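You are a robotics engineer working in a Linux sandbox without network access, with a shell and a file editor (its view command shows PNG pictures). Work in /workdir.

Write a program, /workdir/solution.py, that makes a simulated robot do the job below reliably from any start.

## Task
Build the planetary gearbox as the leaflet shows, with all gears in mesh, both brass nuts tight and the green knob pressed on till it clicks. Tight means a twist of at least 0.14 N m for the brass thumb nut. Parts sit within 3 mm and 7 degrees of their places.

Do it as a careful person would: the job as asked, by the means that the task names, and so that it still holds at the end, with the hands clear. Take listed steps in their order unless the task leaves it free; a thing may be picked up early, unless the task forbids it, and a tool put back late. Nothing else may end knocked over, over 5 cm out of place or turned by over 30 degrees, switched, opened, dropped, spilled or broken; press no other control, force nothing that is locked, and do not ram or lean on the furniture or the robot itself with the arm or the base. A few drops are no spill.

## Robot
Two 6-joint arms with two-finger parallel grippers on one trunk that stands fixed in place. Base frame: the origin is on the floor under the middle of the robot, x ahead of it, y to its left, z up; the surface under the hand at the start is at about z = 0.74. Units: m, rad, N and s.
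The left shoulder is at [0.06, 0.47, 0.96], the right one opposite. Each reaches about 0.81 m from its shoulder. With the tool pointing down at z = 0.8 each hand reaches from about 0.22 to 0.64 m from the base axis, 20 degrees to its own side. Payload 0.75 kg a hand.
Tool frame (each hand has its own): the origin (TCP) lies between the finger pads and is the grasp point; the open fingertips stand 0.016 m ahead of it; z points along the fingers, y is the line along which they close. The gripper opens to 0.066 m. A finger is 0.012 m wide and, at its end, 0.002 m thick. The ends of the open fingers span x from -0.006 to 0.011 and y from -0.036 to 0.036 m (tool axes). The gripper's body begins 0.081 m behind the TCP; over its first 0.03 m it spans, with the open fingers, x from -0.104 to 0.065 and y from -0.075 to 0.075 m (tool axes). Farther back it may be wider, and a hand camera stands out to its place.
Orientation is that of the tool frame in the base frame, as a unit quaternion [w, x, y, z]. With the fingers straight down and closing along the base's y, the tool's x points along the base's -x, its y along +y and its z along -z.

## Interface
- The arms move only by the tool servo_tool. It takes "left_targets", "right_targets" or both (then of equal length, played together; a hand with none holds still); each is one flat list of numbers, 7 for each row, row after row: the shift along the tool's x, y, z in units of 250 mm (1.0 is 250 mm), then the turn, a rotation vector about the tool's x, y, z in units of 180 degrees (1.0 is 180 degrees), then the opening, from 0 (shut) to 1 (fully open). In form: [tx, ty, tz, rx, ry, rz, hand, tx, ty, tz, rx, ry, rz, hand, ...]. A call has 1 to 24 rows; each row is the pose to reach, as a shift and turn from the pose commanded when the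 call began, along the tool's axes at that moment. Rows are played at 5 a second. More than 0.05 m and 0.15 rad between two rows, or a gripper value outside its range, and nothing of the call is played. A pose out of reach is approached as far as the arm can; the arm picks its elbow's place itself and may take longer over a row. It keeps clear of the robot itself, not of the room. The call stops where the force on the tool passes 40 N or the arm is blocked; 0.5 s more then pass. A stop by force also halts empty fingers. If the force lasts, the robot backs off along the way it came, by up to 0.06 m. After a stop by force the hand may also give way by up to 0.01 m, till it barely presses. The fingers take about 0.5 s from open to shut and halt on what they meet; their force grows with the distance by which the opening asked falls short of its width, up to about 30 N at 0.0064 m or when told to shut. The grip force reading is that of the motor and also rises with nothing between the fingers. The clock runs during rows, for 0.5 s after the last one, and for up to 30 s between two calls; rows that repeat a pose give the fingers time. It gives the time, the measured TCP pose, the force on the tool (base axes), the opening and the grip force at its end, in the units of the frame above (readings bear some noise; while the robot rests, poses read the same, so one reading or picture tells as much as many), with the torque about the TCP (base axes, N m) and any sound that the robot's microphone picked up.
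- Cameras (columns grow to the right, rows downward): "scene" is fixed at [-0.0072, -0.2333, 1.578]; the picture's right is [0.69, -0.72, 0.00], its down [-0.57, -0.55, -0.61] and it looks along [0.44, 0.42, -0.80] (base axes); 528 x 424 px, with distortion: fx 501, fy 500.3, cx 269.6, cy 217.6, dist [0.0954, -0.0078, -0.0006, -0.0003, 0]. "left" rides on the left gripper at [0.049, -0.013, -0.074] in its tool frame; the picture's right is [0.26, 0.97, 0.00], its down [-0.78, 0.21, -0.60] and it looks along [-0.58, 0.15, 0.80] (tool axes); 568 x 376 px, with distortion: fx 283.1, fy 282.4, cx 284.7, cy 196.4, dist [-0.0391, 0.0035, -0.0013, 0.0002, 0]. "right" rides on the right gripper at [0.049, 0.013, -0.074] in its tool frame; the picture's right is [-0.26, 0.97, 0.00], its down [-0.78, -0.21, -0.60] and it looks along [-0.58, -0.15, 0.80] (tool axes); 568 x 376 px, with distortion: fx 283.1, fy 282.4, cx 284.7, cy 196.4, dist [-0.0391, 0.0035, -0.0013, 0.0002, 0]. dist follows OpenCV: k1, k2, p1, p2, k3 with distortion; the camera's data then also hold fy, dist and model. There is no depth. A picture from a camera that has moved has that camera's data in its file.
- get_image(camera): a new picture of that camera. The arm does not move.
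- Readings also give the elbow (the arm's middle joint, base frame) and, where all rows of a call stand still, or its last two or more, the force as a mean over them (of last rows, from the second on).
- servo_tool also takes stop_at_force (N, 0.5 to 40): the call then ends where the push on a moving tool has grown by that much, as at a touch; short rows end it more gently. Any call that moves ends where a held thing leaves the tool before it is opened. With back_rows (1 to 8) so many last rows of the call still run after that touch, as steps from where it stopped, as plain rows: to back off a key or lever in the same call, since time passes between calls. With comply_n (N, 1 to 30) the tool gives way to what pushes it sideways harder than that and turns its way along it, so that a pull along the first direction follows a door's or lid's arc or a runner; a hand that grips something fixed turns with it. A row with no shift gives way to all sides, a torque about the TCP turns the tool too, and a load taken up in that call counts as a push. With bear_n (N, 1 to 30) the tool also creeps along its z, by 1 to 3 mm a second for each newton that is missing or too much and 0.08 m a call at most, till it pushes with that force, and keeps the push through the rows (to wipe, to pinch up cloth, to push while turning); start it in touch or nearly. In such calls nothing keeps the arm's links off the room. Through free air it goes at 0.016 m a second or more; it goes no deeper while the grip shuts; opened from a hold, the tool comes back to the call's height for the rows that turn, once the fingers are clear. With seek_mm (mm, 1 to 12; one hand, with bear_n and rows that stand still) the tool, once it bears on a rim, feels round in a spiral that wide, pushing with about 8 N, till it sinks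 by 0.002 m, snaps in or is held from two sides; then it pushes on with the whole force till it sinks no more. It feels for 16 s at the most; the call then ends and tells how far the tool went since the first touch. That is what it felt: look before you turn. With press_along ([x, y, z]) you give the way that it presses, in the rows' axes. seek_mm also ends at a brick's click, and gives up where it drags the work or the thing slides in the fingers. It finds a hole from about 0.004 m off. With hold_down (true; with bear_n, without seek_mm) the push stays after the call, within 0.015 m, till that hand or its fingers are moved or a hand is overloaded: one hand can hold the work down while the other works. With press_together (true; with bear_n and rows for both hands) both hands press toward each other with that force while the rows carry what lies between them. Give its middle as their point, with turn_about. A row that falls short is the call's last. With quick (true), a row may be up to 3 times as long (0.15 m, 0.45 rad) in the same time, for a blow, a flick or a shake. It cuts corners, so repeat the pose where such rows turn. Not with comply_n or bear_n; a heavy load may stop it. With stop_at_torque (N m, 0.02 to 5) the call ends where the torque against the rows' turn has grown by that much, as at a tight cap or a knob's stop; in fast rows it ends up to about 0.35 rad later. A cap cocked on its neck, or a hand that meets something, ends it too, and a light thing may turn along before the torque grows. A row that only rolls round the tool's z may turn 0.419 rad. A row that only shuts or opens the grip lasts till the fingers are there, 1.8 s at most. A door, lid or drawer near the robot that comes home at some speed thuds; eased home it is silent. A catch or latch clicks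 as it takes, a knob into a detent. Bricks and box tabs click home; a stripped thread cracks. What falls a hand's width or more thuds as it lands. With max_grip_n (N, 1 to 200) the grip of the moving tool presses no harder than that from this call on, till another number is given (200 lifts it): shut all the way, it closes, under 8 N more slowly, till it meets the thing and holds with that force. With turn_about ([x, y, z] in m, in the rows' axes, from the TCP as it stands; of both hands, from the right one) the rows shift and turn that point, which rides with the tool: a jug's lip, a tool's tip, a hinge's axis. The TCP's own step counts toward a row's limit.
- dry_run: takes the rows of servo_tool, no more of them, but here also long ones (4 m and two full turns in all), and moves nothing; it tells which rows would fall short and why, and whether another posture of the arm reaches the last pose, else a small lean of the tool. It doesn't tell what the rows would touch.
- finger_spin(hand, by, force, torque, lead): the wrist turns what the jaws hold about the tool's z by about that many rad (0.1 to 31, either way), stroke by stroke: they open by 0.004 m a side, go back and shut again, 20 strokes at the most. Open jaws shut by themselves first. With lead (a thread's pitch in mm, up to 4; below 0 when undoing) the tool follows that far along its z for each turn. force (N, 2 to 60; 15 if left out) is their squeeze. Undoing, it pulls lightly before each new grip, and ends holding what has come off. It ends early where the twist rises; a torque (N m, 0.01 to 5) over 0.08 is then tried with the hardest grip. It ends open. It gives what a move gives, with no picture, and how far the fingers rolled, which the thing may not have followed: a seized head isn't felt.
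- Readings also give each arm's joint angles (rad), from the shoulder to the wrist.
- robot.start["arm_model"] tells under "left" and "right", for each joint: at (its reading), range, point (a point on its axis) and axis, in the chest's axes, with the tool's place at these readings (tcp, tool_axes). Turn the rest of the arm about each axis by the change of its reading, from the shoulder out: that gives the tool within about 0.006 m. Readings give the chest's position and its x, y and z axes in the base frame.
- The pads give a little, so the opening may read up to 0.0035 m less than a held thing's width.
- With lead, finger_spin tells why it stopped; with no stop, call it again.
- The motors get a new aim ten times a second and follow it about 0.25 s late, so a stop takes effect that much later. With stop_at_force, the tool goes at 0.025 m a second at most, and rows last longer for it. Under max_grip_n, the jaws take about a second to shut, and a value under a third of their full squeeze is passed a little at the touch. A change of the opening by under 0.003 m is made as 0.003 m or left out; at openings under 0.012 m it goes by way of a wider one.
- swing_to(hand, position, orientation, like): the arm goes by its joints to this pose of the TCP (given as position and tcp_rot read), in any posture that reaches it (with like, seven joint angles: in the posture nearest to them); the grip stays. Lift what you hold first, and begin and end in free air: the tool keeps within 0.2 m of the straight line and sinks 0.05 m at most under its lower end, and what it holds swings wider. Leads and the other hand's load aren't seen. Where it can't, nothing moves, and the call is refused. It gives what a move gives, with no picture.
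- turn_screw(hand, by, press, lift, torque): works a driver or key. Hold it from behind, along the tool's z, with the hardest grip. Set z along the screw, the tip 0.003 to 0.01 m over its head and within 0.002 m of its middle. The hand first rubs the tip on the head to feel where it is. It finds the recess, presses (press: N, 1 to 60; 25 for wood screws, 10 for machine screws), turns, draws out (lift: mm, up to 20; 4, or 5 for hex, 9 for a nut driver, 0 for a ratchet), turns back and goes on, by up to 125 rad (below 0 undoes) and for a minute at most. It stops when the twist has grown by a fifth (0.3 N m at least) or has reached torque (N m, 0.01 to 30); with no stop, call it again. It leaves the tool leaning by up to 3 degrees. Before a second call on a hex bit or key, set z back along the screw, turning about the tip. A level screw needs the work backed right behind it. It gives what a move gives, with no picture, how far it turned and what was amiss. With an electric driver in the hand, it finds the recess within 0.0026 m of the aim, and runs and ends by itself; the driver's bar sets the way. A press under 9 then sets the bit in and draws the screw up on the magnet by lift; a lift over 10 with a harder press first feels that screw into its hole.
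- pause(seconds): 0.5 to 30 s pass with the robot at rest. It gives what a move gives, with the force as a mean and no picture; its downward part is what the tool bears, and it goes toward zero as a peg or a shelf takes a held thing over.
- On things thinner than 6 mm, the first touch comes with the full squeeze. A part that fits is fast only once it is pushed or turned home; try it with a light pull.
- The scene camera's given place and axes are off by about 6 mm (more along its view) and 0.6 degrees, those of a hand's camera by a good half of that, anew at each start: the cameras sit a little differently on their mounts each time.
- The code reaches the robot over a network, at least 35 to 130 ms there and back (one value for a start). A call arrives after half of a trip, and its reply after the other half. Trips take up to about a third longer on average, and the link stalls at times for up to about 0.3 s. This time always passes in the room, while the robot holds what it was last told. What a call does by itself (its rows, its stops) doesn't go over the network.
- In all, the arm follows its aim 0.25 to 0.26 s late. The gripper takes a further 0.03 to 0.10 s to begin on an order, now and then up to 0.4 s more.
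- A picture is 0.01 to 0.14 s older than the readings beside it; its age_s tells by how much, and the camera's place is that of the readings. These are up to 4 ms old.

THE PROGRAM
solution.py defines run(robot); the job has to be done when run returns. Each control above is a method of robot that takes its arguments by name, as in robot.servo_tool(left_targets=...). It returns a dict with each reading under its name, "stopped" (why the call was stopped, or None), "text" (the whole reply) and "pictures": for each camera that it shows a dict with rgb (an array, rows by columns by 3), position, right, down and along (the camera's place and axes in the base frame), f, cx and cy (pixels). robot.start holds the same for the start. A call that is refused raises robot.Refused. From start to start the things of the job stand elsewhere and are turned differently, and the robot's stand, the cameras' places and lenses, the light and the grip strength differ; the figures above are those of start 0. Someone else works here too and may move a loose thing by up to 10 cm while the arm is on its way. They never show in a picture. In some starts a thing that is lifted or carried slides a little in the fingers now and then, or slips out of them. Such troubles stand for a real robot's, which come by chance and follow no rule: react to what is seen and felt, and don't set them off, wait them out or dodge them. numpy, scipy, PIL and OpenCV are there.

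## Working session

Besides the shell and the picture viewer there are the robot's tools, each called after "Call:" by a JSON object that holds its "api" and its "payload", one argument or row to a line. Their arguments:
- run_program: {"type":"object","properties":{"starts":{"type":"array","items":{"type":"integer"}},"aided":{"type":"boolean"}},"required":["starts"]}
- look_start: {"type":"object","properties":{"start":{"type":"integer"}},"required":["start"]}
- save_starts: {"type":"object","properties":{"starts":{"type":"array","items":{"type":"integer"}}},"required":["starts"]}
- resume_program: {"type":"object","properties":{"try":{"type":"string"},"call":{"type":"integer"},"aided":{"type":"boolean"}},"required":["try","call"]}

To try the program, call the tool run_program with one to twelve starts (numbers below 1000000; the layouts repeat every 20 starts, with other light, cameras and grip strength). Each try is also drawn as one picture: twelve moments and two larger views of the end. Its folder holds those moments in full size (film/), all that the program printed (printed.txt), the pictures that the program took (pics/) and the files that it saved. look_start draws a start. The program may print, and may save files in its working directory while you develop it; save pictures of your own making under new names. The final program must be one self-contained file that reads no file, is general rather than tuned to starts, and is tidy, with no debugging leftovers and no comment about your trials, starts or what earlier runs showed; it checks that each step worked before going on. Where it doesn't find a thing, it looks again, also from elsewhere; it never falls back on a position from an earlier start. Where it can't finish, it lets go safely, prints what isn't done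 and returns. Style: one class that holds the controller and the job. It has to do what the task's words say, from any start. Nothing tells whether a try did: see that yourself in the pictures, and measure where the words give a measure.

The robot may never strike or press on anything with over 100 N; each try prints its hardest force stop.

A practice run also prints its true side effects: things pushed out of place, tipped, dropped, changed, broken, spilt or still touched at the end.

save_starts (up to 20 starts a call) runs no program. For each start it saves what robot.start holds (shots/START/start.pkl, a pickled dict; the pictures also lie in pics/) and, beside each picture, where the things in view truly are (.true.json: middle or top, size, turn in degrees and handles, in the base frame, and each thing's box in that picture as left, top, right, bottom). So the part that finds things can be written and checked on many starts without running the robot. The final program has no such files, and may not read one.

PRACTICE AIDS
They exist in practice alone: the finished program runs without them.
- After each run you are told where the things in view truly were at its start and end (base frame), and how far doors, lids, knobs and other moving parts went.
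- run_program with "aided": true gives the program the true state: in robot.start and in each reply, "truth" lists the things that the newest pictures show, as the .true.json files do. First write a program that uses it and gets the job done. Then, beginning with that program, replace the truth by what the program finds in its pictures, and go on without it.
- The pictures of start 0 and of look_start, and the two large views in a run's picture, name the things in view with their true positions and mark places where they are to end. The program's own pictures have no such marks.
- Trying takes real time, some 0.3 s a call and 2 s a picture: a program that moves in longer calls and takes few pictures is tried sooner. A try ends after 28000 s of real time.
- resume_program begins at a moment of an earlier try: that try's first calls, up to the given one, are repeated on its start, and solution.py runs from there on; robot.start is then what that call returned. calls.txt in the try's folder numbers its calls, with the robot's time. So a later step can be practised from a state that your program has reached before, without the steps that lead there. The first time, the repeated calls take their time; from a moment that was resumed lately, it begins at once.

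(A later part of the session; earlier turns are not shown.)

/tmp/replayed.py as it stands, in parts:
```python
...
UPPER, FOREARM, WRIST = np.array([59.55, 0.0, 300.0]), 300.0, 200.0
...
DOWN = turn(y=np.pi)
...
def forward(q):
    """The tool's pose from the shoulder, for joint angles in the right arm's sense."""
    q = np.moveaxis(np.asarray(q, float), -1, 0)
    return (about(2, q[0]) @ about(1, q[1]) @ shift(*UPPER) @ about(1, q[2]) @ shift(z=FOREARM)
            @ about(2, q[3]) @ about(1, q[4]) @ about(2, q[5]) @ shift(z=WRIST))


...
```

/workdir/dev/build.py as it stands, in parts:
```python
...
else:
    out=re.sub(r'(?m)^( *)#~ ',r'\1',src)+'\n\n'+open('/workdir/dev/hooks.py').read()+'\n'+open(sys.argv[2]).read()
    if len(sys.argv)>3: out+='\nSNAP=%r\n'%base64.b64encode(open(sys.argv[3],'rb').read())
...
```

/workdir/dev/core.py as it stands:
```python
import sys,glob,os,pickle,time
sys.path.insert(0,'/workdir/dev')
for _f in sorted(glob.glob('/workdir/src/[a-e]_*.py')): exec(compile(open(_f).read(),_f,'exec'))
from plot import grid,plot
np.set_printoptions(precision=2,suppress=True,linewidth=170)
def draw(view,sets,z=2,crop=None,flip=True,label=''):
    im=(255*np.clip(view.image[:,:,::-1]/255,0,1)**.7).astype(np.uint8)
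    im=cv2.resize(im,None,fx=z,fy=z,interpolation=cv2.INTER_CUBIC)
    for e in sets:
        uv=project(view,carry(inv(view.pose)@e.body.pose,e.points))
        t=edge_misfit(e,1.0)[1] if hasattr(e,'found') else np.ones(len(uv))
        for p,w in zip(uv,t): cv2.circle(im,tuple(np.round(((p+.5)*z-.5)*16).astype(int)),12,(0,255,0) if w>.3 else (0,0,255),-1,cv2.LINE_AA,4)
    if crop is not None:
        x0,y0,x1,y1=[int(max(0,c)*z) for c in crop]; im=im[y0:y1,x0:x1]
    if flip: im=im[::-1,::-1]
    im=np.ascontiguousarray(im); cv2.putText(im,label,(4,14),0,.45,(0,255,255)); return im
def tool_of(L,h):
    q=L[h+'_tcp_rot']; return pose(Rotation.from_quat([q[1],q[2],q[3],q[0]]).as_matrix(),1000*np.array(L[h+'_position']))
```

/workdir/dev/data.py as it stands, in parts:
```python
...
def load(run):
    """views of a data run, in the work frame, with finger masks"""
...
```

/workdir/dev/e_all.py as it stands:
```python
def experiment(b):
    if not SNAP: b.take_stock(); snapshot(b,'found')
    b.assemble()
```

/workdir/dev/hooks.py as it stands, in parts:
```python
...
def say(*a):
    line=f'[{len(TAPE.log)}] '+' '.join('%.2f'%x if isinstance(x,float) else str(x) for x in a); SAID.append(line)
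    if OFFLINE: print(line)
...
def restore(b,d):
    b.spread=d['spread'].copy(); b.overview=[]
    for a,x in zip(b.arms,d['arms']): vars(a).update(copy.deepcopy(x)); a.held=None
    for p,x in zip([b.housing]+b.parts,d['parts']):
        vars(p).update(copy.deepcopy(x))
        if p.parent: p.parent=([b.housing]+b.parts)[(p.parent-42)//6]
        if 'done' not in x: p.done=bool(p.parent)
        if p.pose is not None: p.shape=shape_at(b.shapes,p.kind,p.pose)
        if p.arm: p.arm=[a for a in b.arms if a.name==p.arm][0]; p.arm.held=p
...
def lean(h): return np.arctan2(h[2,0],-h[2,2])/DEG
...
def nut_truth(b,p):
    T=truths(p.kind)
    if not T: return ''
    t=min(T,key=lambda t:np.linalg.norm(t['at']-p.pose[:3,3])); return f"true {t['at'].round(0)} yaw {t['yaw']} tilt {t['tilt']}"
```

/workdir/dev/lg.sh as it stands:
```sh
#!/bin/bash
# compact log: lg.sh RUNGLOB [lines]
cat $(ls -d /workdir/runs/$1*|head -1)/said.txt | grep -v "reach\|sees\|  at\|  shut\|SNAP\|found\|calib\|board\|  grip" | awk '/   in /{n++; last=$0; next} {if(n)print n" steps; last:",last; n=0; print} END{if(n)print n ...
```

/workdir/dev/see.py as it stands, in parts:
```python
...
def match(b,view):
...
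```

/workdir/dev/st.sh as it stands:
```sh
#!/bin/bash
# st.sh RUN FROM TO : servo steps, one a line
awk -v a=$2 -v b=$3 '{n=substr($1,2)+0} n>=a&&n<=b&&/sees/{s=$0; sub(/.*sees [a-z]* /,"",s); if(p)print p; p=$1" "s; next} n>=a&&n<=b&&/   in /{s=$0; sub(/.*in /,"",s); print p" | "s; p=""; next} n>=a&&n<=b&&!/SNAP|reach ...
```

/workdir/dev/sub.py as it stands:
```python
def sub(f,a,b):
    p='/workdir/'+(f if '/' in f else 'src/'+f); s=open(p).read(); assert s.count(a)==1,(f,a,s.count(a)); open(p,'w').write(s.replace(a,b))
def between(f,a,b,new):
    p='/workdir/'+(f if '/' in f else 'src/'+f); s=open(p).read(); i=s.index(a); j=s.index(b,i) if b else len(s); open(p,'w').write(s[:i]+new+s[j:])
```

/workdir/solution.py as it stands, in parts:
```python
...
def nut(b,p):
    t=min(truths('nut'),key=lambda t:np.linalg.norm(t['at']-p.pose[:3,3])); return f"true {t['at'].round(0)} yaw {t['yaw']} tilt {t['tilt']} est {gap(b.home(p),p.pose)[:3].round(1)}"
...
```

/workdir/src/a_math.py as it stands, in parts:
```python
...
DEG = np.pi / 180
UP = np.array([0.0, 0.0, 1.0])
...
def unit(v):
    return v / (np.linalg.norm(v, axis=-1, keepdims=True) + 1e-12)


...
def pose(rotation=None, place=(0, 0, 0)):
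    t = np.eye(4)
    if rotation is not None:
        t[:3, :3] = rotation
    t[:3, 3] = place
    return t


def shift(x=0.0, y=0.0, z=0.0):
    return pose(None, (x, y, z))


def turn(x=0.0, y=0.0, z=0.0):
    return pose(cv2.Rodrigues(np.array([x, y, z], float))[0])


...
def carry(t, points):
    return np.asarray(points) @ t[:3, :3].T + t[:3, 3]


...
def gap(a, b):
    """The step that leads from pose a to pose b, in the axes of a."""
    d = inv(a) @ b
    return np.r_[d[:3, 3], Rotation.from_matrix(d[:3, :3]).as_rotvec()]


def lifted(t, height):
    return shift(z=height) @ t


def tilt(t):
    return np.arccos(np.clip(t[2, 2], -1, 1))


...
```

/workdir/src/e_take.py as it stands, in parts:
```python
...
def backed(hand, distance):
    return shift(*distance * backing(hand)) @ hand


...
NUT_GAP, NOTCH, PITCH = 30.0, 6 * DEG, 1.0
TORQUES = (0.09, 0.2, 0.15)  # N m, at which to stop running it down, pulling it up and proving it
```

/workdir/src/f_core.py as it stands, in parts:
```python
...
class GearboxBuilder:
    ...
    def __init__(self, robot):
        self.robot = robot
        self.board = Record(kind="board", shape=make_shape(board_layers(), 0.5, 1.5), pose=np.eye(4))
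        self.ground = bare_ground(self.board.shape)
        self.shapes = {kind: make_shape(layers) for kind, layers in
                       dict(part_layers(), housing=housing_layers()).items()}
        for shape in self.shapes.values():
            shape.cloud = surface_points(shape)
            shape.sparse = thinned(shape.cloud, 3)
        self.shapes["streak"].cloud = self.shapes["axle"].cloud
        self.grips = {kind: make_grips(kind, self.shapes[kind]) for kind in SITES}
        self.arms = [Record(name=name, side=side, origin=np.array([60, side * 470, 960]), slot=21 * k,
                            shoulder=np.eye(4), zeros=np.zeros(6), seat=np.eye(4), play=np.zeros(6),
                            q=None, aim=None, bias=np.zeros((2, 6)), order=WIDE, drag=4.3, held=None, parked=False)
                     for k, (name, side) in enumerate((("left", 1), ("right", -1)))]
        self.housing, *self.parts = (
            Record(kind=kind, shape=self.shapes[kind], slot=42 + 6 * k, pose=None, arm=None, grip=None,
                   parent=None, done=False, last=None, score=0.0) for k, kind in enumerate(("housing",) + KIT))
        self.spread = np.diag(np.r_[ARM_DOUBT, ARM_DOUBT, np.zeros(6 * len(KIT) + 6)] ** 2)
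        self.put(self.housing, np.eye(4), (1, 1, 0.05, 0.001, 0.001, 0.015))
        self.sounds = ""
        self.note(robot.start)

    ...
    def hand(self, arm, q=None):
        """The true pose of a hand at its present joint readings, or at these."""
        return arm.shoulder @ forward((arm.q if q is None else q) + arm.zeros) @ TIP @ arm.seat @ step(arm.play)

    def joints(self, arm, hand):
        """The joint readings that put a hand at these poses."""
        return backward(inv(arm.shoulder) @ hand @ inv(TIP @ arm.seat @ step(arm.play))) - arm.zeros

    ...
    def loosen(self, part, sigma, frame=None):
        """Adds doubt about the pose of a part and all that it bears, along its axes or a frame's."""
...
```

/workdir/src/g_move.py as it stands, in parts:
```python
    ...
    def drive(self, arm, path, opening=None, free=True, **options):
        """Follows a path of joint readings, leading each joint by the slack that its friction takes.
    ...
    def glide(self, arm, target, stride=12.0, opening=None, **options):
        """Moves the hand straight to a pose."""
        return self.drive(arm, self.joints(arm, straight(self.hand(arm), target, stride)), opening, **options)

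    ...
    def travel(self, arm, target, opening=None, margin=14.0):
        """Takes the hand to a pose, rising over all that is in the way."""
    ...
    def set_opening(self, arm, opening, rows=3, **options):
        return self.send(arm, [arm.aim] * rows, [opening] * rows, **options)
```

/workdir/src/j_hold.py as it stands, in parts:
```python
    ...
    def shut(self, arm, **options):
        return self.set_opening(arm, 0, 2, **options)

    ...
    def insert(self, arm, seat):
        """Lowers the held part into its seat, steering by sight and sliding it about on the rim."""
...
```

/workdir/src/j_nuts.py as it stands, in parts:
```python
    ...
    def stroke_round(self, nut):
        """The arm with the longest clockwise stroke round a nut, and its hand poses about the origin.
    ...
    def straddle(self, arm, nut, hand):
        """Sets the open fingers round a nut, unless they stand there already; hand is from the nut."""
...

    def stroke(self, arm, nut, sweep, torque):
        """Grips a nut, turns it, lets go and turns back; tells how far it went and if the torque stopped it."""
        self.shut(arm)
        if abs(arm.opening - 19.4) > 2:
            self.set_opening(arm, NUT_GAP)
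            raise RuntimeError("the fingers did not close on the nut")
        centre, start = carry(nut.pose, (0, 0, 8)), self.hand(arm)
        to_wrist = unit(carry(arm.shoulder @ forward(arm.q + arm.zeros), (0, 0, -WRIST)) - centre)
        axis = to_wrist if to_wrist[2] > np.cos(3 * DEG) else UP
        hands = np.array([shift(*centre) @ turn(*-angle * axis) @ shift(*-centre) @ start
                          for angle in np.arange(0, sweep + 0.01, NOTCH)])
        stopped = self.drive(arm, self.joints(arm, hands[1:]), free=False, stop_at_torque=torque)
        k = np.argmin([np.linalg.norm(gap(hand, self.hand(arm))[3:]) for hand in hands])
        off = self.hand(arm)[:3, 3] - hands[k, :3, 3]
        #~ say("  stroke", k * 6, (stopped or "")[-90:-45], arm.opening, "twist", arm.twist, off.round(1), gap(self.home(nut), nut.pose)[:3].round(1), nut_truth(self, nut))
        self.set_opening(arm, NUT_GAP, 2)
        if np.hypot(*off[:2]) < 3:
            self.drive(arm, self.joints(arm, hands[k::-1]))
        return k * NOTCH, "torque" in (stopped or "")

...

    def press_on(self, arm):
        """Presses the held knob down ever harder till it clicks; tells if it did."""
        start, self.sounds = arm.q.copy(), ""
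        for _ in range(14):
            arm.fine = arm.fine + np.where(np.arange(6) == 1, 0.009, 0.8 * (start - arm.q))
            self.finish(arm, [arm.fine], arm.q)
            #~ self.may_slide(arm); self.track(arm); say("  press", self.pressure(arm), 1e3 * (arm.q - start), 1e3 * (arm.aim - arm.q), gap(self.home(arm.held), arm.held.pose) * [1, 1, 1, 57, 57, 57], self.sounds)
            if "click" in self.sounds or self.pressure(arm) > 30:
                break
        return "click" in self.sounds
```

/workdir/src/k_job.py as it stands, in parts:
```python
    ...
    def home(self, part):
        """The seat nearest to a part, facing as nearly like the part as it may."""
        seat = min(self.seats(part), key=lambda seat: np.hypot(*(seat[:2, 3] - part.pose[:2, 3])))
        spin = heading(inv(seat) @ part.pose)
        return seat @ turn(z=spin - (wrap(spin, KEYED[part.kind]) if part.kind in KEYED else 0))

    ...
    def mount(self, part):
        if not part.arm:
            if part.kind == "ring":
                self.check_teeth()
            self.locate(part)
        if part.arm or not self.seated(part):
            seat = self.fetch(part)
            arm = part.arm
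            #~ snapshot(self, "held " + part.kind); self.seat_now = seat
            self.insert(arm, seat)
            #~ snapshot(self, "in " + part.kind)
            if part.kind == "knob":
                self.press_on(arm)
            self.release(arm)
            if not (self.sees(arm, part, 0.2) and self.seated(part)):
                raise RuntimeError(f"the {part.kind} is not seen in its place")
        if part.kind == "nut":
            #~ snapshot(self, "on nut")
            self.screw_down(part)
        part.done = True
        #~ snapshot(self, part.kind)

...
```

```bash
cd /workdir; dev/lg.sh 031 900 | grep -v STOP | head -22 | cut -c1-130; cat > dev/t25.py <<'EOF'
from core import *
T=pickle.load(open(glob.glob(f'runs/{sys.argv[1]}*')[0]+'/tape.pkl','rb')); out=[]
for n,(name,k,r) in enumerate(T['log'][:int(sys.argv[2])]):
    if name=='servo_tool' and 'stop_at_torque' in k:
        s='left' if 'left_targets' in k else 'right'; t=tool_of(r,s); tq=np.array(r[s+'_wrist_torque']); p=T['log'][n-1][2]
        nuts=[x for x in r.get('truth') or [] if 'nut' in x['name']]
        out.append(f"{n+1}:{len(k[s+'_targets'])//7}{'S' if r['stopped'] else ''} {tq@t[:3,2]:.2f}({np.array(p[s+'_wrist_torque'])@tool_of(p,s)[:3,2]:.2f})")
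print(' | '.join(out))
EOF
python dev/t25.py 031 700; grep stroke runs/031*/said.txt | awk '{printf "%s%s ",$1,$(NF-2)}' | cut -c1-900
```

```text
[5] inspect nut [0.62 0.59] err [-0. 0.3 0.8] true [-169. -37. -6.] tilt 180/180
[5] == nut left 35.00 6.26 False [0. 0. 8.5]
[20] regain 0.10 0.37 0.35 0.34 [ 1.02 2.47 -0.59 0.04 1.59 0.07]
[20] place 5.09 False [ 9. 263.5 11.23] -52.96
[33] inspect nut [0.44 0.44] err [-0.3 0.5 0.9] true [ 10. 256. 10.] tilt 90/90
[33] == nut left -34.53 1.31 True [-0. -2.05 7.07]
[45] place 0.54 True [-0.12 61.62 53.32] 53.63
9 steps; last: [66] in [-0.49 -0.16] 5.24 0.00 tilt 2.05 F 4.76 3
[70] left [ 0.31 0.28 5.06 -1.54 1.48 0. ] err [ 0.4 -0.2 -0.4] true [ 0. 62. 59.] tilt 2/0
[70] == screw left 270 -0.00
[84] stroke 270 19.20 twist 0.07 [-0.7 0.4 -0.9] [0.2 0.2 5.7] true [ 0. 62. 59.] yaw -57.0 tilt 0
[97] stroke 270 19.20 twist 0.04 [-0.4 0.5 -0.8] [0.2 0.2 5.1] true [ 0. 62. 58.] yaw 34.0 tilt 0
[111] stroke 270 19.20 twist 0.01 [-0.1 0.1 -0.8] [0.2 0.2 4.4] true [ 0. 62. 57.] yaw 125.0 tilt 0
[129] stroke 270 19.20 twist 0.07 [ 0.3 -0.1 -0.6] [0.2 0.2 3.6] true [ 0. 62. 56.] yaw -145.0 tilt 0
[146] stroke 270 19.20 twist 0.03 [ 0.1 0. -1.2] [0.2 0.2 2.8] true [ 0. 63. 56.] yaw -54.0 tilt 0
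[158] stroke 270 19.20 twist 0.01 [-0.1 -0.3 -1.3] [0.2 0.2 2.2] true [ 0. 62. 55.] yaw 36.0 tilt 0
[172] stroke 270 19.20 twist 0.10 [-0.4 -0.1 -0.9] [0.2 0.2 1.5] true [ 0. 62. 54.] yaw 127.0 tilt 0
[186] stroke 270 19.20 twist 0.04 [-0.5 0.1 -1.5] [0.2 0.2 0.5] true [-1. 63. 53.] yaw -143.0 tilt 0
[196] stroke 12 eft hand): the torque grew by the amount aske 19.20 twist -0.09 [ 0.2 0.1 -0. ] [ 0.2 0.2 -0.2] true [-1. 62. 53.]
[208] stroke 36 19.20 twist 0.10 [ 1.7 0.7 -0.3] [ 0.2 0.2 -0.2] true [ 1. 62. 53.] yaw -175.0 tilt 0
[213] stroke 6 eft hand): the torque grew by the amount aske 19.60 twist -0.17 [ 0. 0.1 -0.1] [ 0.2 0.2 -0.4] true [ 0. 62. 53.] y
[221] inspect nut [0.46 0.49] err [ 0.3 -0.4 0.1] true [ -98. -185. 6.] tilt 5/0
82:24 -0.04(-0.01) | 83:24 -0.10(-0.04) | 84:1 -0.06(-0.10) | 95:24 -0.00(0.01) | 96:24 -0.03(-0.00) | 97:1 -0.04(-0.03) | 109:24 -0.05(0.05) | 110:24 0.02(-0.05) | 111:1 -0.01(0.02) | 127:24 -0.06(-0.02) | 128:24 -0.02(-0.06) | 129:1 -0.06(-0.02) | 144:24 -0.01(0.03) | 145:24 -0.01(-0.01) | 146:1 -0.03(-0.01) | 156:24 0.01(-0.03) | 157:24 -0.02(0.01) | 158:1 -0.00(-0.02) | 170:24 -0.04(0.02) | 171:24 -0.09(-0.04) | 172:1 -0.09(-0.09) | 184:24 -0.07(-0.01) | 185:24 -0.06(-0.07) | 186:1 -0.03(-0.06) | 196:24S 0.11(-0.02) | 208:10 -0.08(-0.02) | 213:10S 0.18(-0.08) | 294:19S -0.07(-0.08) | 302:19 -0.03(-0.04) | 317:19 0.01(-0.08) | 322:19 0.03(-0.03) | 331:19 -0.02(-0.07) | 336:19 -0.05(-0.01) | 341:19 -0.01(0.03) | 346:19 0.06(-0.04) | 351:19 0.05(0.03) | 356:19 -0.06(-0.04) | 361:19 -0.15(0.01) | 366:19 -0.04(-0.09) | 378:19 0.07(-0.05) | 386:19 0.06(-0.02) | 391:19 -0.07(-0.06) | 396:19 -0.01(-0.00) | 401:19 -0.01(0.00) | 406:19 0.07(-0.09) | 420:19 0.08(0.03) | 425:19S -0.05(-0.08) | 435:12 0.03(-0.01) | 445:12 -0.01(-0.11) | 454:19 -0.01(-0.03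) | 463:19 -0.01(-0.10) | 468:19 0.05(0.02) | 473:19 0.04(0.02) | 484:19 -0.08(-0.09) | 489:19 -0.06(-0.09) | 494:19 -0.11(-0.03) | 501:19 -0.06(-0.05) | 506:19 -0.10(-0.01) | 523:19 -0.03(-0.08) | 535:19 -0.06(-0.04) | 540:19 0.00(-0.03) | 545:19 -0.06(-0.02) | 550:19 -0.02(-0.04) | 555:19 -0.07(-0.06) | 560:19 -0.06(0.02) | 565:19 -0.17(-0.03) | 579:19 -0.03(-0.01) | 584:19 -0.12(-0.01) | 592:19 -0.06(-0.06) | 597:19 -0.11(-0.02) | 602:19 -0.06(-0.01) | 607:19 -0.06(-0.13) | 616:19 -0.04(-0.11) | 621:19 -0.05(0.05) | 626:20 -0.11(0.02) | 631:19 -0.09(0.04) | 636:19 -0.09(-0.01) | 641:19 -0.11(-0.05) | 650:19 -0.07(-0.04) | 655:19 -0.04(-0.19) | 673:19 -0.04(-0.08) | 682:19 0.03(-0.09) | 687:19 -0.07(0.02) | 697:19 0.01(-0.07)
[84]-57.0 [97]34.0 [111]125.0 [129]-145.0 [146]-54.0 [158]36.0 [172]127.0 [186]-143.0 [196]-157.0 [208]-175.0 [213]-175.0 [294]104.0 [302]25.0 [317]-52.0 [322]-130.0 [331]152.0 [336]73.0 [341]-5.0 [346]-83.0 [351]-161.0 [356]121.0 [361]43.0 [366]-35.0 [378]-113.0 [386]169.0 [391]92.0 [396]14.0 [401]-64.0 [406]-142.0 [420]140.0 [425]62.0 [435]26.0 [445]-10.0 [454]-87.0 [463]-165.0 [468]117.0 [473]40.0 [484]-38.0 [489]-115.0 [494]172.0 [501]157.0 [506]156.0 [523]154.0 [535]153.0 [540]152.0 [545]151.0 [550]150.0 [555]149.0 [560]148.0 [565]147.0 [579]146.0 [584]145.0 [592]144.0 [597]144.0 [602]143.0 [607]143.0 [616]142.0 [621]142.0 [626]141.0 [631]141.0 [636]140.0 [641]140.0 [650]139.0 [655]139.0 [673]138.0 [682]138.0 [687]138.0 [697]137.0 [702]137.0 [707]136.0 [715]136.0 [720]136.0 [725]136.0 [730]135.0 [735]135.0 [740]135.0 [745]134.0 [750]134.0 [759]134.0 [767]134.0 [778]133.0 [788]133.0 
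```

```bash
cd /workdir; ls runs/031*/pics | sed -n '1p;$p'; python - <<'EOF'
import glob,cv2,numpy as np,os
F={int(os.path.basename(f).split('_')[0]):f for f in glob.glob('runs/031*/pics/*.png')}
K=sorted(F); import pickle
T=pickle.load(open(glob.glob('runs/031*')[0]+'/tape.pkl','rb')); idx=[n+1 for n,l in enumerate(T['log']) if l[0]=='get_image']
M=dict(zip(idx,K[len(K)-len(idx):]))
ims=[]
for n in [471,476,487,492,497,504,509,538]:
    m=min(M,key=lambda k:abs(k-n)); im=cv2.imread(F[M[m]]); c=im[130:250,225:345]
    c=cv2.resize((255*(c/255)**.7).astype(np.uint8),None,fx=2.7,fy=2.7,interpolation=cv2.INTER_CUBIC); cv2.putText(c,str(m),(3,14),0,.5,(0,255,255)); ims.append(c)
cv2.imwrite('v/a.png',np.vstack([np.hstack(ims[:4]),np.hstack(ims[4:])]))
EOF
```

```text
1014_left.json
999_left.png
```

View /workdir/v/a.png

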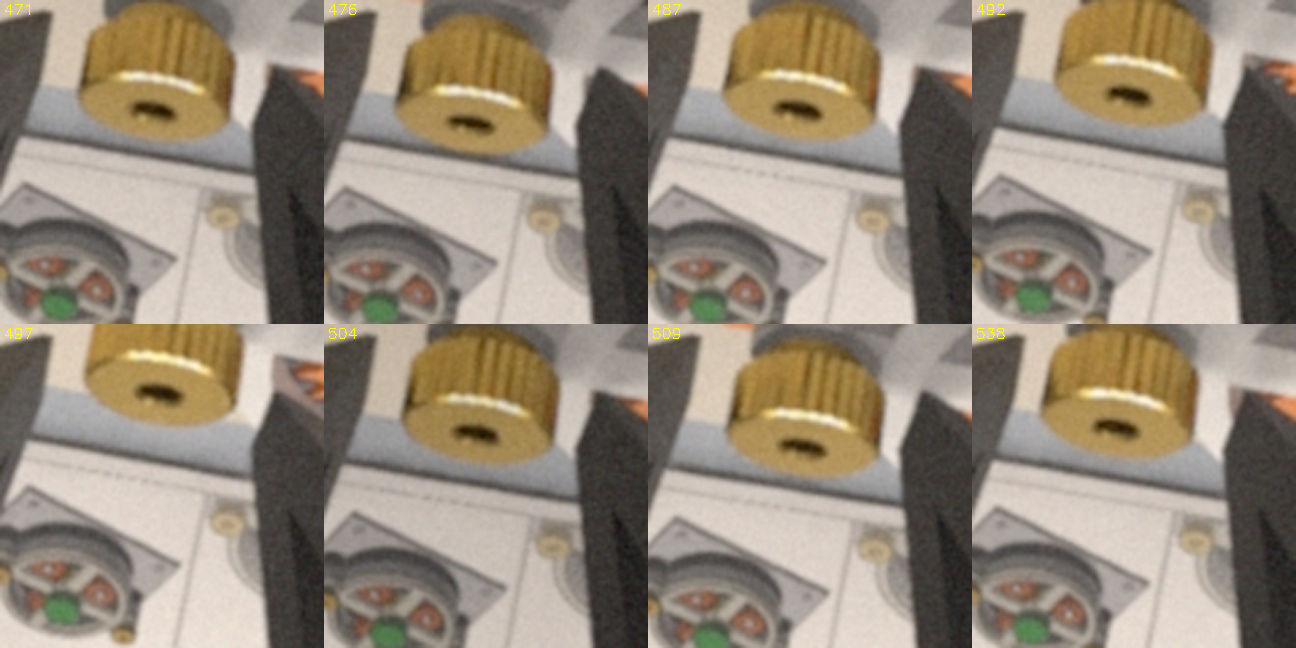

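```bash
cd /workdir; PYTHONPATH=dev:$PYTHONPATH python - <<'EOF'
from sub import *
between('src/j_nuts.py','    def stroke(self, arm, nut, sweep, torque):','    def press_on','''    def stroke(self, arm, nut, hands, **options):
        """Grips a nut, turns it along these hand poses, lets go and turns back; tells if the torque stopped it."""
        self.straddle(arm, nut, hands[0])
        self.shut(arm)
        if abs(arm.opening - 19.4) > 2:
            self.set_opening(arm, NUT_GAP)
            raise RuntimeError("the fingers did not close on the nut")
        centre, start = carry(nut.pose, (0, 0, 8)), self.hand(arm)
        to_wrist = unit(carry(arm.shoulder @ forward(arm.q + arm.zeros), (0, 0, -WRIST)) - centre)
        axis = to_wrist if to_wrist[2] > np.cos(3 * DEG) else UP
        path = np.array([shift(*centre) @ turn(*-k * NOTCH * axis) @ shift(*-centre) @ start for k in range(len(hands))])
        stopped = self.drive(arm, self.joints(arm, path[1:]), free=False, **options)
        k = np.argmin([np.linalg.norm(gap(hand, self.hand(arm))[3:]) for hand in path])
        off = self.hand(arm)[:3, 3] - path[k, :3, 3]
        #~ say("  stroke", k * 6, (stopped or "")[-75:-60], arm.opening, arm.twist, off.round(1), nut.left, gap(self.home(nut), nut.pose)[2], nut_truth(self, nut))
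        self.set_opening(arm, NUT_GAP, 2)
        if np.hypot(*off[:2]) < 3:
            self.drive(arm, self.joints(arm, path[k::-1]))
        height, advance = gap(self.home(nut), nut.pose)[2], PITCH * k * NOTCH / (2 * np.pi)
        nut.left = max(nut.left, height + 0.8 if height > 2 else 0) - advance
        nut.pose = lifted(nut.pose, -np.clip(height, 0, advance))
        self.loosen(nut, (0, 0, 0.1 + 0.4 * advance, 0, 0, 0))
        return "torque" in (stopped or "")

    def screw_down(self, nut):
        """Runs a nut down its stud and pulls it up till the pads slip, which takes more than the twist asked for.

        An upright hand feels the twist. A leaning one cannot, beside the friction of its joints;
        it goes by the nut's height and gives it more turns than its thread holds.
        """
        arm, hands = self.stroke_round(nut)
        upright = tilt(hands[0] @ DOWN) < 0.01
        #~ say("== screw", arm.name, len(hands) * 6 - 6, lean(hands[0]))
        self.travel(arm, backed(shift(*nut.pose[:3, 3]) @ hands[0], 22), NUT_GAP)
        for _ in range(int(12 * 60 / (len(hands) - 1)) + 6):
            if nut.left <= 0:
                break
            if not upright:
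                self.stroke(arm, nut, hands)
            elif self.stroke(arm, nut, hands, stop_at_torque=SNUG):
                self.stroke(arm, nut, hands[:7])
                if self.stroke(arm, nut, hands[:7], stop_at_torque=TIGHT):
                    nut.left = 0
        for _ in range(3 * upright):
            self.stroke(arm, nut, hands[:7])
        self.glide(arm, backed(self.hand(arm), 30), 5)
        if nut.left > 0:
            raise RuntimeError("the nut does not go down")

''')
sub('src/e_take.py','''TORQUES = (0.09, 0.2, 0.15)  # N m, at which to stop running it down, pulling it up and proving it
''','''THREAD = 7.6  # the advance that a nut is given: its way down the stud and some to spare
SNUG, TIGHT = 0.09, 0.15  # N m
''')
sub('src/k_job.py','''            self.insert(arm, seat)
''','''            self.insert(arm, seat)
            part.left = THREAD
''')
sub('src/f_core.py','done=False, last=None','done=False, left=THREAD, last=None')
sub('dev/hooks.py',"        if 'done' not in x","        if 'left' not in x: p.left=THREAD\n        if 'done' not in x")
EOF
python dev/snap.py 031 "on nut:1"; python dev/build.py dev dev/e_all.py /tmp/snap.pkl
```

```text
031_start105 call 911
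2095 lines
```

Call:
{"api": "resume_program", "payload": {
  "try": "031_start105",
  "call": 911,
  "aided": true
}}

```text
start 105: the program ran to its end; ended at 2300 s after 326 calls; force stops 5, the hardest at 40 N; side effects: none; picture: runs/032_start105/film.png
truly, at the start (base frame, m): black ball bearing middle [0.55, 0.358, 0.756], turned -19.0 degrees; teal planet carrier middle [0.473, 0.386, 0.76], turned 11.0 degrees; steel planet axle middle [0.529, 0.312, 0.764], turned -135.0 degrees; orange planet gear middle [0.468, 0.193, 0.759], turned 90.0 degrees; steel planet axle middle [0.48, 0.244, 0.764], turned 34.0 degrees; orange planet gear middle [0.495, -0.105, 0.759], turned -90.0 degrees; steel planet axle middle [0.395, 0.139, 0.752], turned -123.0 degrees; orange planet gear middle [0.495, -0.16, 0.759], turned -90.0 degrees; grey ring gear middle [0.632, 0.265, 0.759], turned 177.0 degrees; yellow sun gear middle [0.412, -0.235, 0.775], turned 13.0 degrees; white gearbox cover middle [0.617, -0.134, 0.758], turned 151.0 degrees; brass thumb nut middle [0.361, 0.033, 0.746], turned -164.0 degrees; brass thumb nut middle [0.432, -0.115, 0.758], turned -90.0 degrees; green drive knob middle [0.423, -0.172, 0.759], turned 173.0 degrees; black gearbox housing middle [0.53, 0.07, 0.779], turned -90.0 degrees; gearbox kit board middle [0.53, 0.07, 0.75], turned -90.0 degrees
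truly, at the end (base frame, m): teal planet carrier middle [0.535, 0.065, 0.767], turned -138.0 degrees; steel planet axle middle [0.5, 0.064, 0.78], turned 74.0 degrees; orange planet gear middle [0.539, 0.099, 0.783], turned -40.0 degrees; steel planet axle middle [0.539, 0.099, 0.78], turned 103.0 degrees; orange planet gear middle [0.549, 0.048, 0.783], turned -9.0 degrees; steel planet axle middle [0.55, 0.048, 0.78], turned 169.0 degrees; orange planet gear middle [0.5, 0.064, 0.783], turned -158.0 degrees; grey ring gear middle [0.53, 0.07, 0.783], turned 90.0 degrees; yellow sun gear middle [0.529, 0.071, 0.792], turned 167.0 degrees; white gearbox cover middle [0.53, 0.071, 0.796], turned 90.0 degrees; brass thumb nut middle [0.53, 0.133, 0.805], turned -173.0 degrees; brass thumb nut middle [0.53, 0.009, 0.805], turned 151.0 degrees; green drive knob middle [0.529, 0.071, 0.812], turned 110.0 degrees; black gearbox housing middle [0.53, 0.071, 0.779], turned -90.0 degrees; gearbox kit board middle [0.53, 0.07, 0.75], turned -90.0 degrees; leaflet middle [0.823, 0.044, 0.873], turned -90.0 degrees
calls 326 cpu 50
```

```bash
cd /workdir; dev/lg.sh 032 900 | grep -v STOP | awk '!/stroke/||NR%4==0' | cut -c1-210 | head -60
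```

```text
[5] inspect nut [0.55 0.55 0.59 0.1 ] err [ 0.4 -1.4 1.5] true [ 0. -61. 59.] tilt 7/0
[5] left [ 0.83 -0.97 6.93 -3.11 -5.89 -0. ] err [ 0.4 -1.4 1.5] true [ 0. -61. 59.] tilt 7/0
[5] == screw left 78 -35.00
[16] stroke 78 19.20 -0.18 [-0.3 -0.5 -0. ] 7.60 6.13 true [ 0. -62. 59.] yaw 103.0 tilt 0
[55] stroke 78 19.20 0.18 [0.1 0.8 0.4] 6.73 5.42 true [ -1. -62. 59.] yaw 152.0 tilt 1
[78] stroke 78 19.20 -0.12 [ 0.5 0.9 -0. ] 5.87 4.64 true [ -1. -62. 58.] yaw -160.0 tilt 0
[101] stroke 78 19.60 -0.15 [0.6 1.1 0.4] 5.00 3.77 true [ -1. -61. 57.] yaw -109.0 tilt 0
[124] stroke 78 19.20 0.11 [ 0.8 0.7 -0.3] 4.13 2.93 true [ 0. -62. 56.] yaw -59.0 tilt 0
[153] stroke 78 19.20 0.01 [0.6 0.9 0.7] 3.27 2.00 true [ -1. -61. 56.] yaw -9.0 tilt 0
[176] stroke 78 19.20 0.18 [ 0.8 1. -0.5] 2.40 1.18 true [ -1. -62. 54.] yaw 40.0 tilt 0
[201] stroke 78 19.20 0.13 [ 0.5 1.7 -0.5] 1.53 0.38 true [ -1. -62. 53.] yaw 157.0 tilt 0
[229] stroke 78 19.20 0.29 [ 0.2 2.1 -0.9] 0.67 0.15 true [ -1. -62. 53.] yaw 153.0 tilt 0
[253] inspect knob [0.62 0.63] err [-0.1 -0.1 0.3] true [-107. -242. 7.] tilt 4/0
[253] == knob right 40.00 0.92 True [-0.8 1.4 5.58]
[266] place 0.69 True [ 0.39 1.03 57.15] 41.87
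11 steps; last: [290] in [-0.14 -0.78] 1.17 -0.02 tilt 1.09 F 2.70 3
[292] press 4.79 [ 0.63 -0.06 2.7 -3.97 -4.98 4.01] [-0.76 5.75 -7.59 7.62 -2.56 -4.72] [ 0.05 0.53 0.46 -0.44 1.05 -0. ] 
[294] press 8.97 [-1.33 6.06 -6.08 9.07 -2.17 -8.65] [ 0.69 8.63 -0.97 -2.25 -1.38 4.74] [ 0.15 1.02 0.17 -0.72 1.34 0. ] 
[296] press 9.37 [ 1.03 1.86 5.09 -0.07 -11.83 2.21] [-0.6 21.83 -7.28 -0.36 10.02 0.79] [-0.17 0.44 -0.83 -1.24 1.38 0. ] 
[298] press 12.00 [-0.61 5.48 -4.27 3.04 -0.79 -5.75] [ 0.21 27.21 -1.99 -3.41 8.44 6.99] [-0.11 0.29 -0.85 -1.68 1.53 -0. ] 
[300] press 13.89 [-0.98 7.25 -6.71 6.55 -0.21 -8.24] [ 1.07 34.43 3.86 -9.35 8.49 14.08] [-0.1 0.49 -0.96 -1.67 1.55 -0. ] 
[302] press 18.25 [ 0.26 9.52 -7.62 0.37 -5.28 5.61] [ 0.62 41.17 10.14 -8.41 13.73 6.82] [-0.06 0.79 -1.38 -1.52 1.68 -0. ] 
[304] press 18.64 [ -0.56 10.56 -10.92 3.41 1.61 -0.62] [ 1.22 49.12 19.54 -11.75 11.06 8.56] [-0.33 0.46 -1.71 -1.77 1.63 -0. ] 
[306] press 21.79 [ 1.33 10.9 -9.74 -6.91 -2.07 10.14] [-0.21 57.79 27.09 -4.15 13.45 -1.7 ] [-0.27 0.56 -2.02 -1.77 1.39 -0. ] 
[308] press 23.00 [ 0.84 11. -1.27 0.08 -9.37 -1.62] [-0.79 66.69 26.42 -5.61 22.41 1.94] [-0.77 0.06 -3.27 -1.44 1.26 -0. ] 
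[310] regain 0.29 0.70 0.59 0.55 [ 0.66 1.32 5.34 7.8 -2.86 1.31]
[310] press 23.81 [-0.28 14.34 0.63 0.93 0.53 -1.85] [-0.34 72.35 25.53 -6.52 20.01 3.47] [-0.9 -0.65 -0.79 -0.11 0.82 -0. ] 
[313] press -4.73 [ -3.55 12.24 2.64 17.09 -1.48 -14.15] [ -0.69 -32.43 -2.75 3.51 -3.75 0.76] [ 0.05 -0.1 0.9 -0.56 1.2 0. ] 
[316] press -4.83 [-0.42 14.02 1.02 -1.69 -2.13 4.05] [ -1.09 -33.31 -3.69 6.13 -3.96 -1.16] [-0.24 -0.39 -0.58 -1.22 0.96 0. ] 
[319] press -5.43 [-0.83 10.15 10.65 5.63 -9.94 -4.02] [ -0.92 -32.82 -5.18 2.79 -2.25 -0.28] [-0.58 -0.57 -0.54 -1.04 0.86 0. ] 
[322] press -5.33 [ 0.67 11.42 5.73 -7.15 -4.46 11.08] [ -0.36 -33.53 -3.63 1.74 -3.81 2.52] [-0.52 -0.56 -0.59 -1.24 0.85 0. ] 
[326] left [-0.79 -0.57 -0.42 -2.76 -0.69 0. ] err [ 0.7 -0.5 -0.2] true [-1. 1. 60.] tilt 2/0
```

```bash
cd /workdir; python - <<'EOF'
import pickle,glob,collections,re
T=pickle.load(open(glob.glob('runs/032*')[0]+'/tape.pkl','rb'))
for n,(name,k,r) in enumerate(T['log']):
    L=[l for l in r['text'].split('\n') if not re.match(r'(left|right|chest|time_s|stops so)',l)]
    if n>262 and L and name!='get_image': print(n+1,L)
    if n>280 and name=='get_image':
        t=[x for x in r['truth'] if 'knob' in x['name']]
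        if t: print(n+1,t[0]['centre'],t[0].get('z_range') or [ (k,v) for k,v in t[0].items() if k not in('name','centre','box')] if n==325 else t[0]['centre'][2],end=' ; ')
print(set(k for l in T['log'] for k in l[2]))
EOF
dev/st.sh 032 266 291 | cut -c1-150; grep -il "click\|sound\|thud" runs/*/calls.txt runs/*/printed.txt | head
```

```text
282 [0.53, 0.07, 0.815] 0.815 ; 284 [0.53, 0.07, 0.814] 0.814 ; 286 [0.53, 0.071, 0.815] 0.815 ; 288 [0.53, 0.071, 0.815] 0.815 ; 290 [0.53, 0.071, 0.814] 0.814 ; 292 [0.531, 0.071, 0.813] 0.813 ; 294 [0.531, 0.072, 0.813] 0.813 ; 295 ['heard: snap']
296 [0.531, 0.071, 0.812] 0.812 ; 298 [0.531, 0.071, 0.812] 0.812 ; 300 [0.531, 0.071, 0.812] 0.812 ; 302 [0.531, 0.072, 0.812] 0.812 ; 304 [0.531, 0.071, 0.812] 0.812 ; 306 [0.531, 0.071, 0.812] 0.812 ; 308 [0.53, 0.071, 0.812] 0.812 ; 310 [0.53, 0.07, 0.812] 0.812 ; 311 ['stopped in row 5 (right hand): the force on the tool passed its limit at 40 N (the readings are from after the stop); the commanded pose is now the measured one']
313 [0.531, 0.071, 0.814] 0.814 ; 314 ['stopped in row 5 (right hand): the force on the tool passed its limit at 40 N (the readings are from after the stop); the commanded pose is now the measured one']
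316 [0.53, 0.07, 0.813] 0.813 ; 317 ['stopped in row 6 (right hand): the force on the tool passed its limit at 40 N (the readings are from after the stop); the commanded pose is now the measured one']
319 [0.53, 0.07, 0.813] 0.813 ; 320 ['stopped in row 5 (right hand): the force on the tool passed its limit at 40 N (the readings are from after the stop); the commanded pose is now the measured one']
322 [0.53, 0.07, 0.813] 0.813 ; 326 [0.529, 0.071, 0.812] [('size', [0.032, 0.032, 0.014]), ('yaw', 110.0), ('tilt', 0), ('foot_top_z', [0.805, 0.82])] ; {'left_joint angles', 'right_mean force', "left joints allow a turn about the tool's z of", 'left_wrist_torque', 'truth', 'right_width', 'left_position', 'left_contact_force', 'stopped in row 6 (right hand)', 'left_mean force', 'right_position', 'stops so far', 'text', 'time_s', 'chest axes', 'pictures', 'right_joint angles', 'stopped in row 3 (right hand)', 'heard', 'left_elbow', 'left_width', 'chest position', "right joints allow a turn about the tool's z of", 'taken', 'stopped', 'left_tcp_rot', 'right_grasp_force', 'right_elbow', 'right_contact_force', 'stopped in row 5 (right hand)', 'right_wrist_torque', 'left_grasp_force', 'right_tcp_rot'}
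[266] 0.75 94 [0.3 -0.5 0.2] [-107. -242. 34.] 2/0
[266] grip 30.40 [-0.12 0.18 -0.04 0.1 1.07 2.54]
[266] place 0.69 True [0.39 1.03 57.15] 41.87
[268] 0.56 95 [-0. -0.4 -0.5] [1. 1. 88.] 1/3
[270] 0.63 92 [0.3 0. -0.4] [-2. 0. 75.] 1/3 | [2.05 0.59] 14.42 -0.01 0.80 F -0.83 0
[272] 0.65 91 [0.6 -0.3 -0.1] [0. 1. 75.] 1/3 | [-0.34 -0.22] 14.70 -0.00 0.46 F -0.67 0
[274] 0.65 91 [-0.1 -0.4 -0.6] [0. 0. 74.] 1/3 | [0.3 0.87] 13.24 -0.01 0.94 F -0.08 0
[276] 0.67 96 [0.5 -0.5 -0.1] [1. 0. 72.] 0/3 | [-1.19 0.95] 11.72 -0.01 0.66 F -0.07 0
[278] 0.66 96 [0. -0.5 -0.4] [0. 1. 71.] 1/3 | [0.26 -0.11] 10.40 -0.01 0.99 F 0.90 0
[280] 0.65 94 [-0.1 -0. -0.5] [0. 0. 65.] 1/3 | [0.5 0.5] 4.32 -0.02 1.22 F 0.10 0
[282] 0.71 91 [-0. 0.2 -0.9] [0. 0. 63.] 1/3 | [0.41 0.26] 1.96 -0.02 1.26 F 0.16 0
[284] 0.69 92 [0.2 0.3 -0.3] [0. 0. 62.] 1/3 | [0.13 0.12] 1.49 -0.02 1.22 F -0.22 0
[286] 0.66 91 [0.4 0.3 -1.1] [0. 1. 63.] 1/3 | [-0.07 -0.86] 1.70 -0.01 0.99 F 2.05 1
[288] 0.68 92 [0.7 0.3 -1.2] [0. 1. 63.] 1/3 | [-0.21 -0.91] 1.62 -0.01 1.00 F 2.47 2
[290] 0.69 92 [0.6 0.3 -0.6] [0. 1. 62.] 1/3 | [-0.14 -0.78] 1.17 -0.02 1.09 F 2.70 3
```

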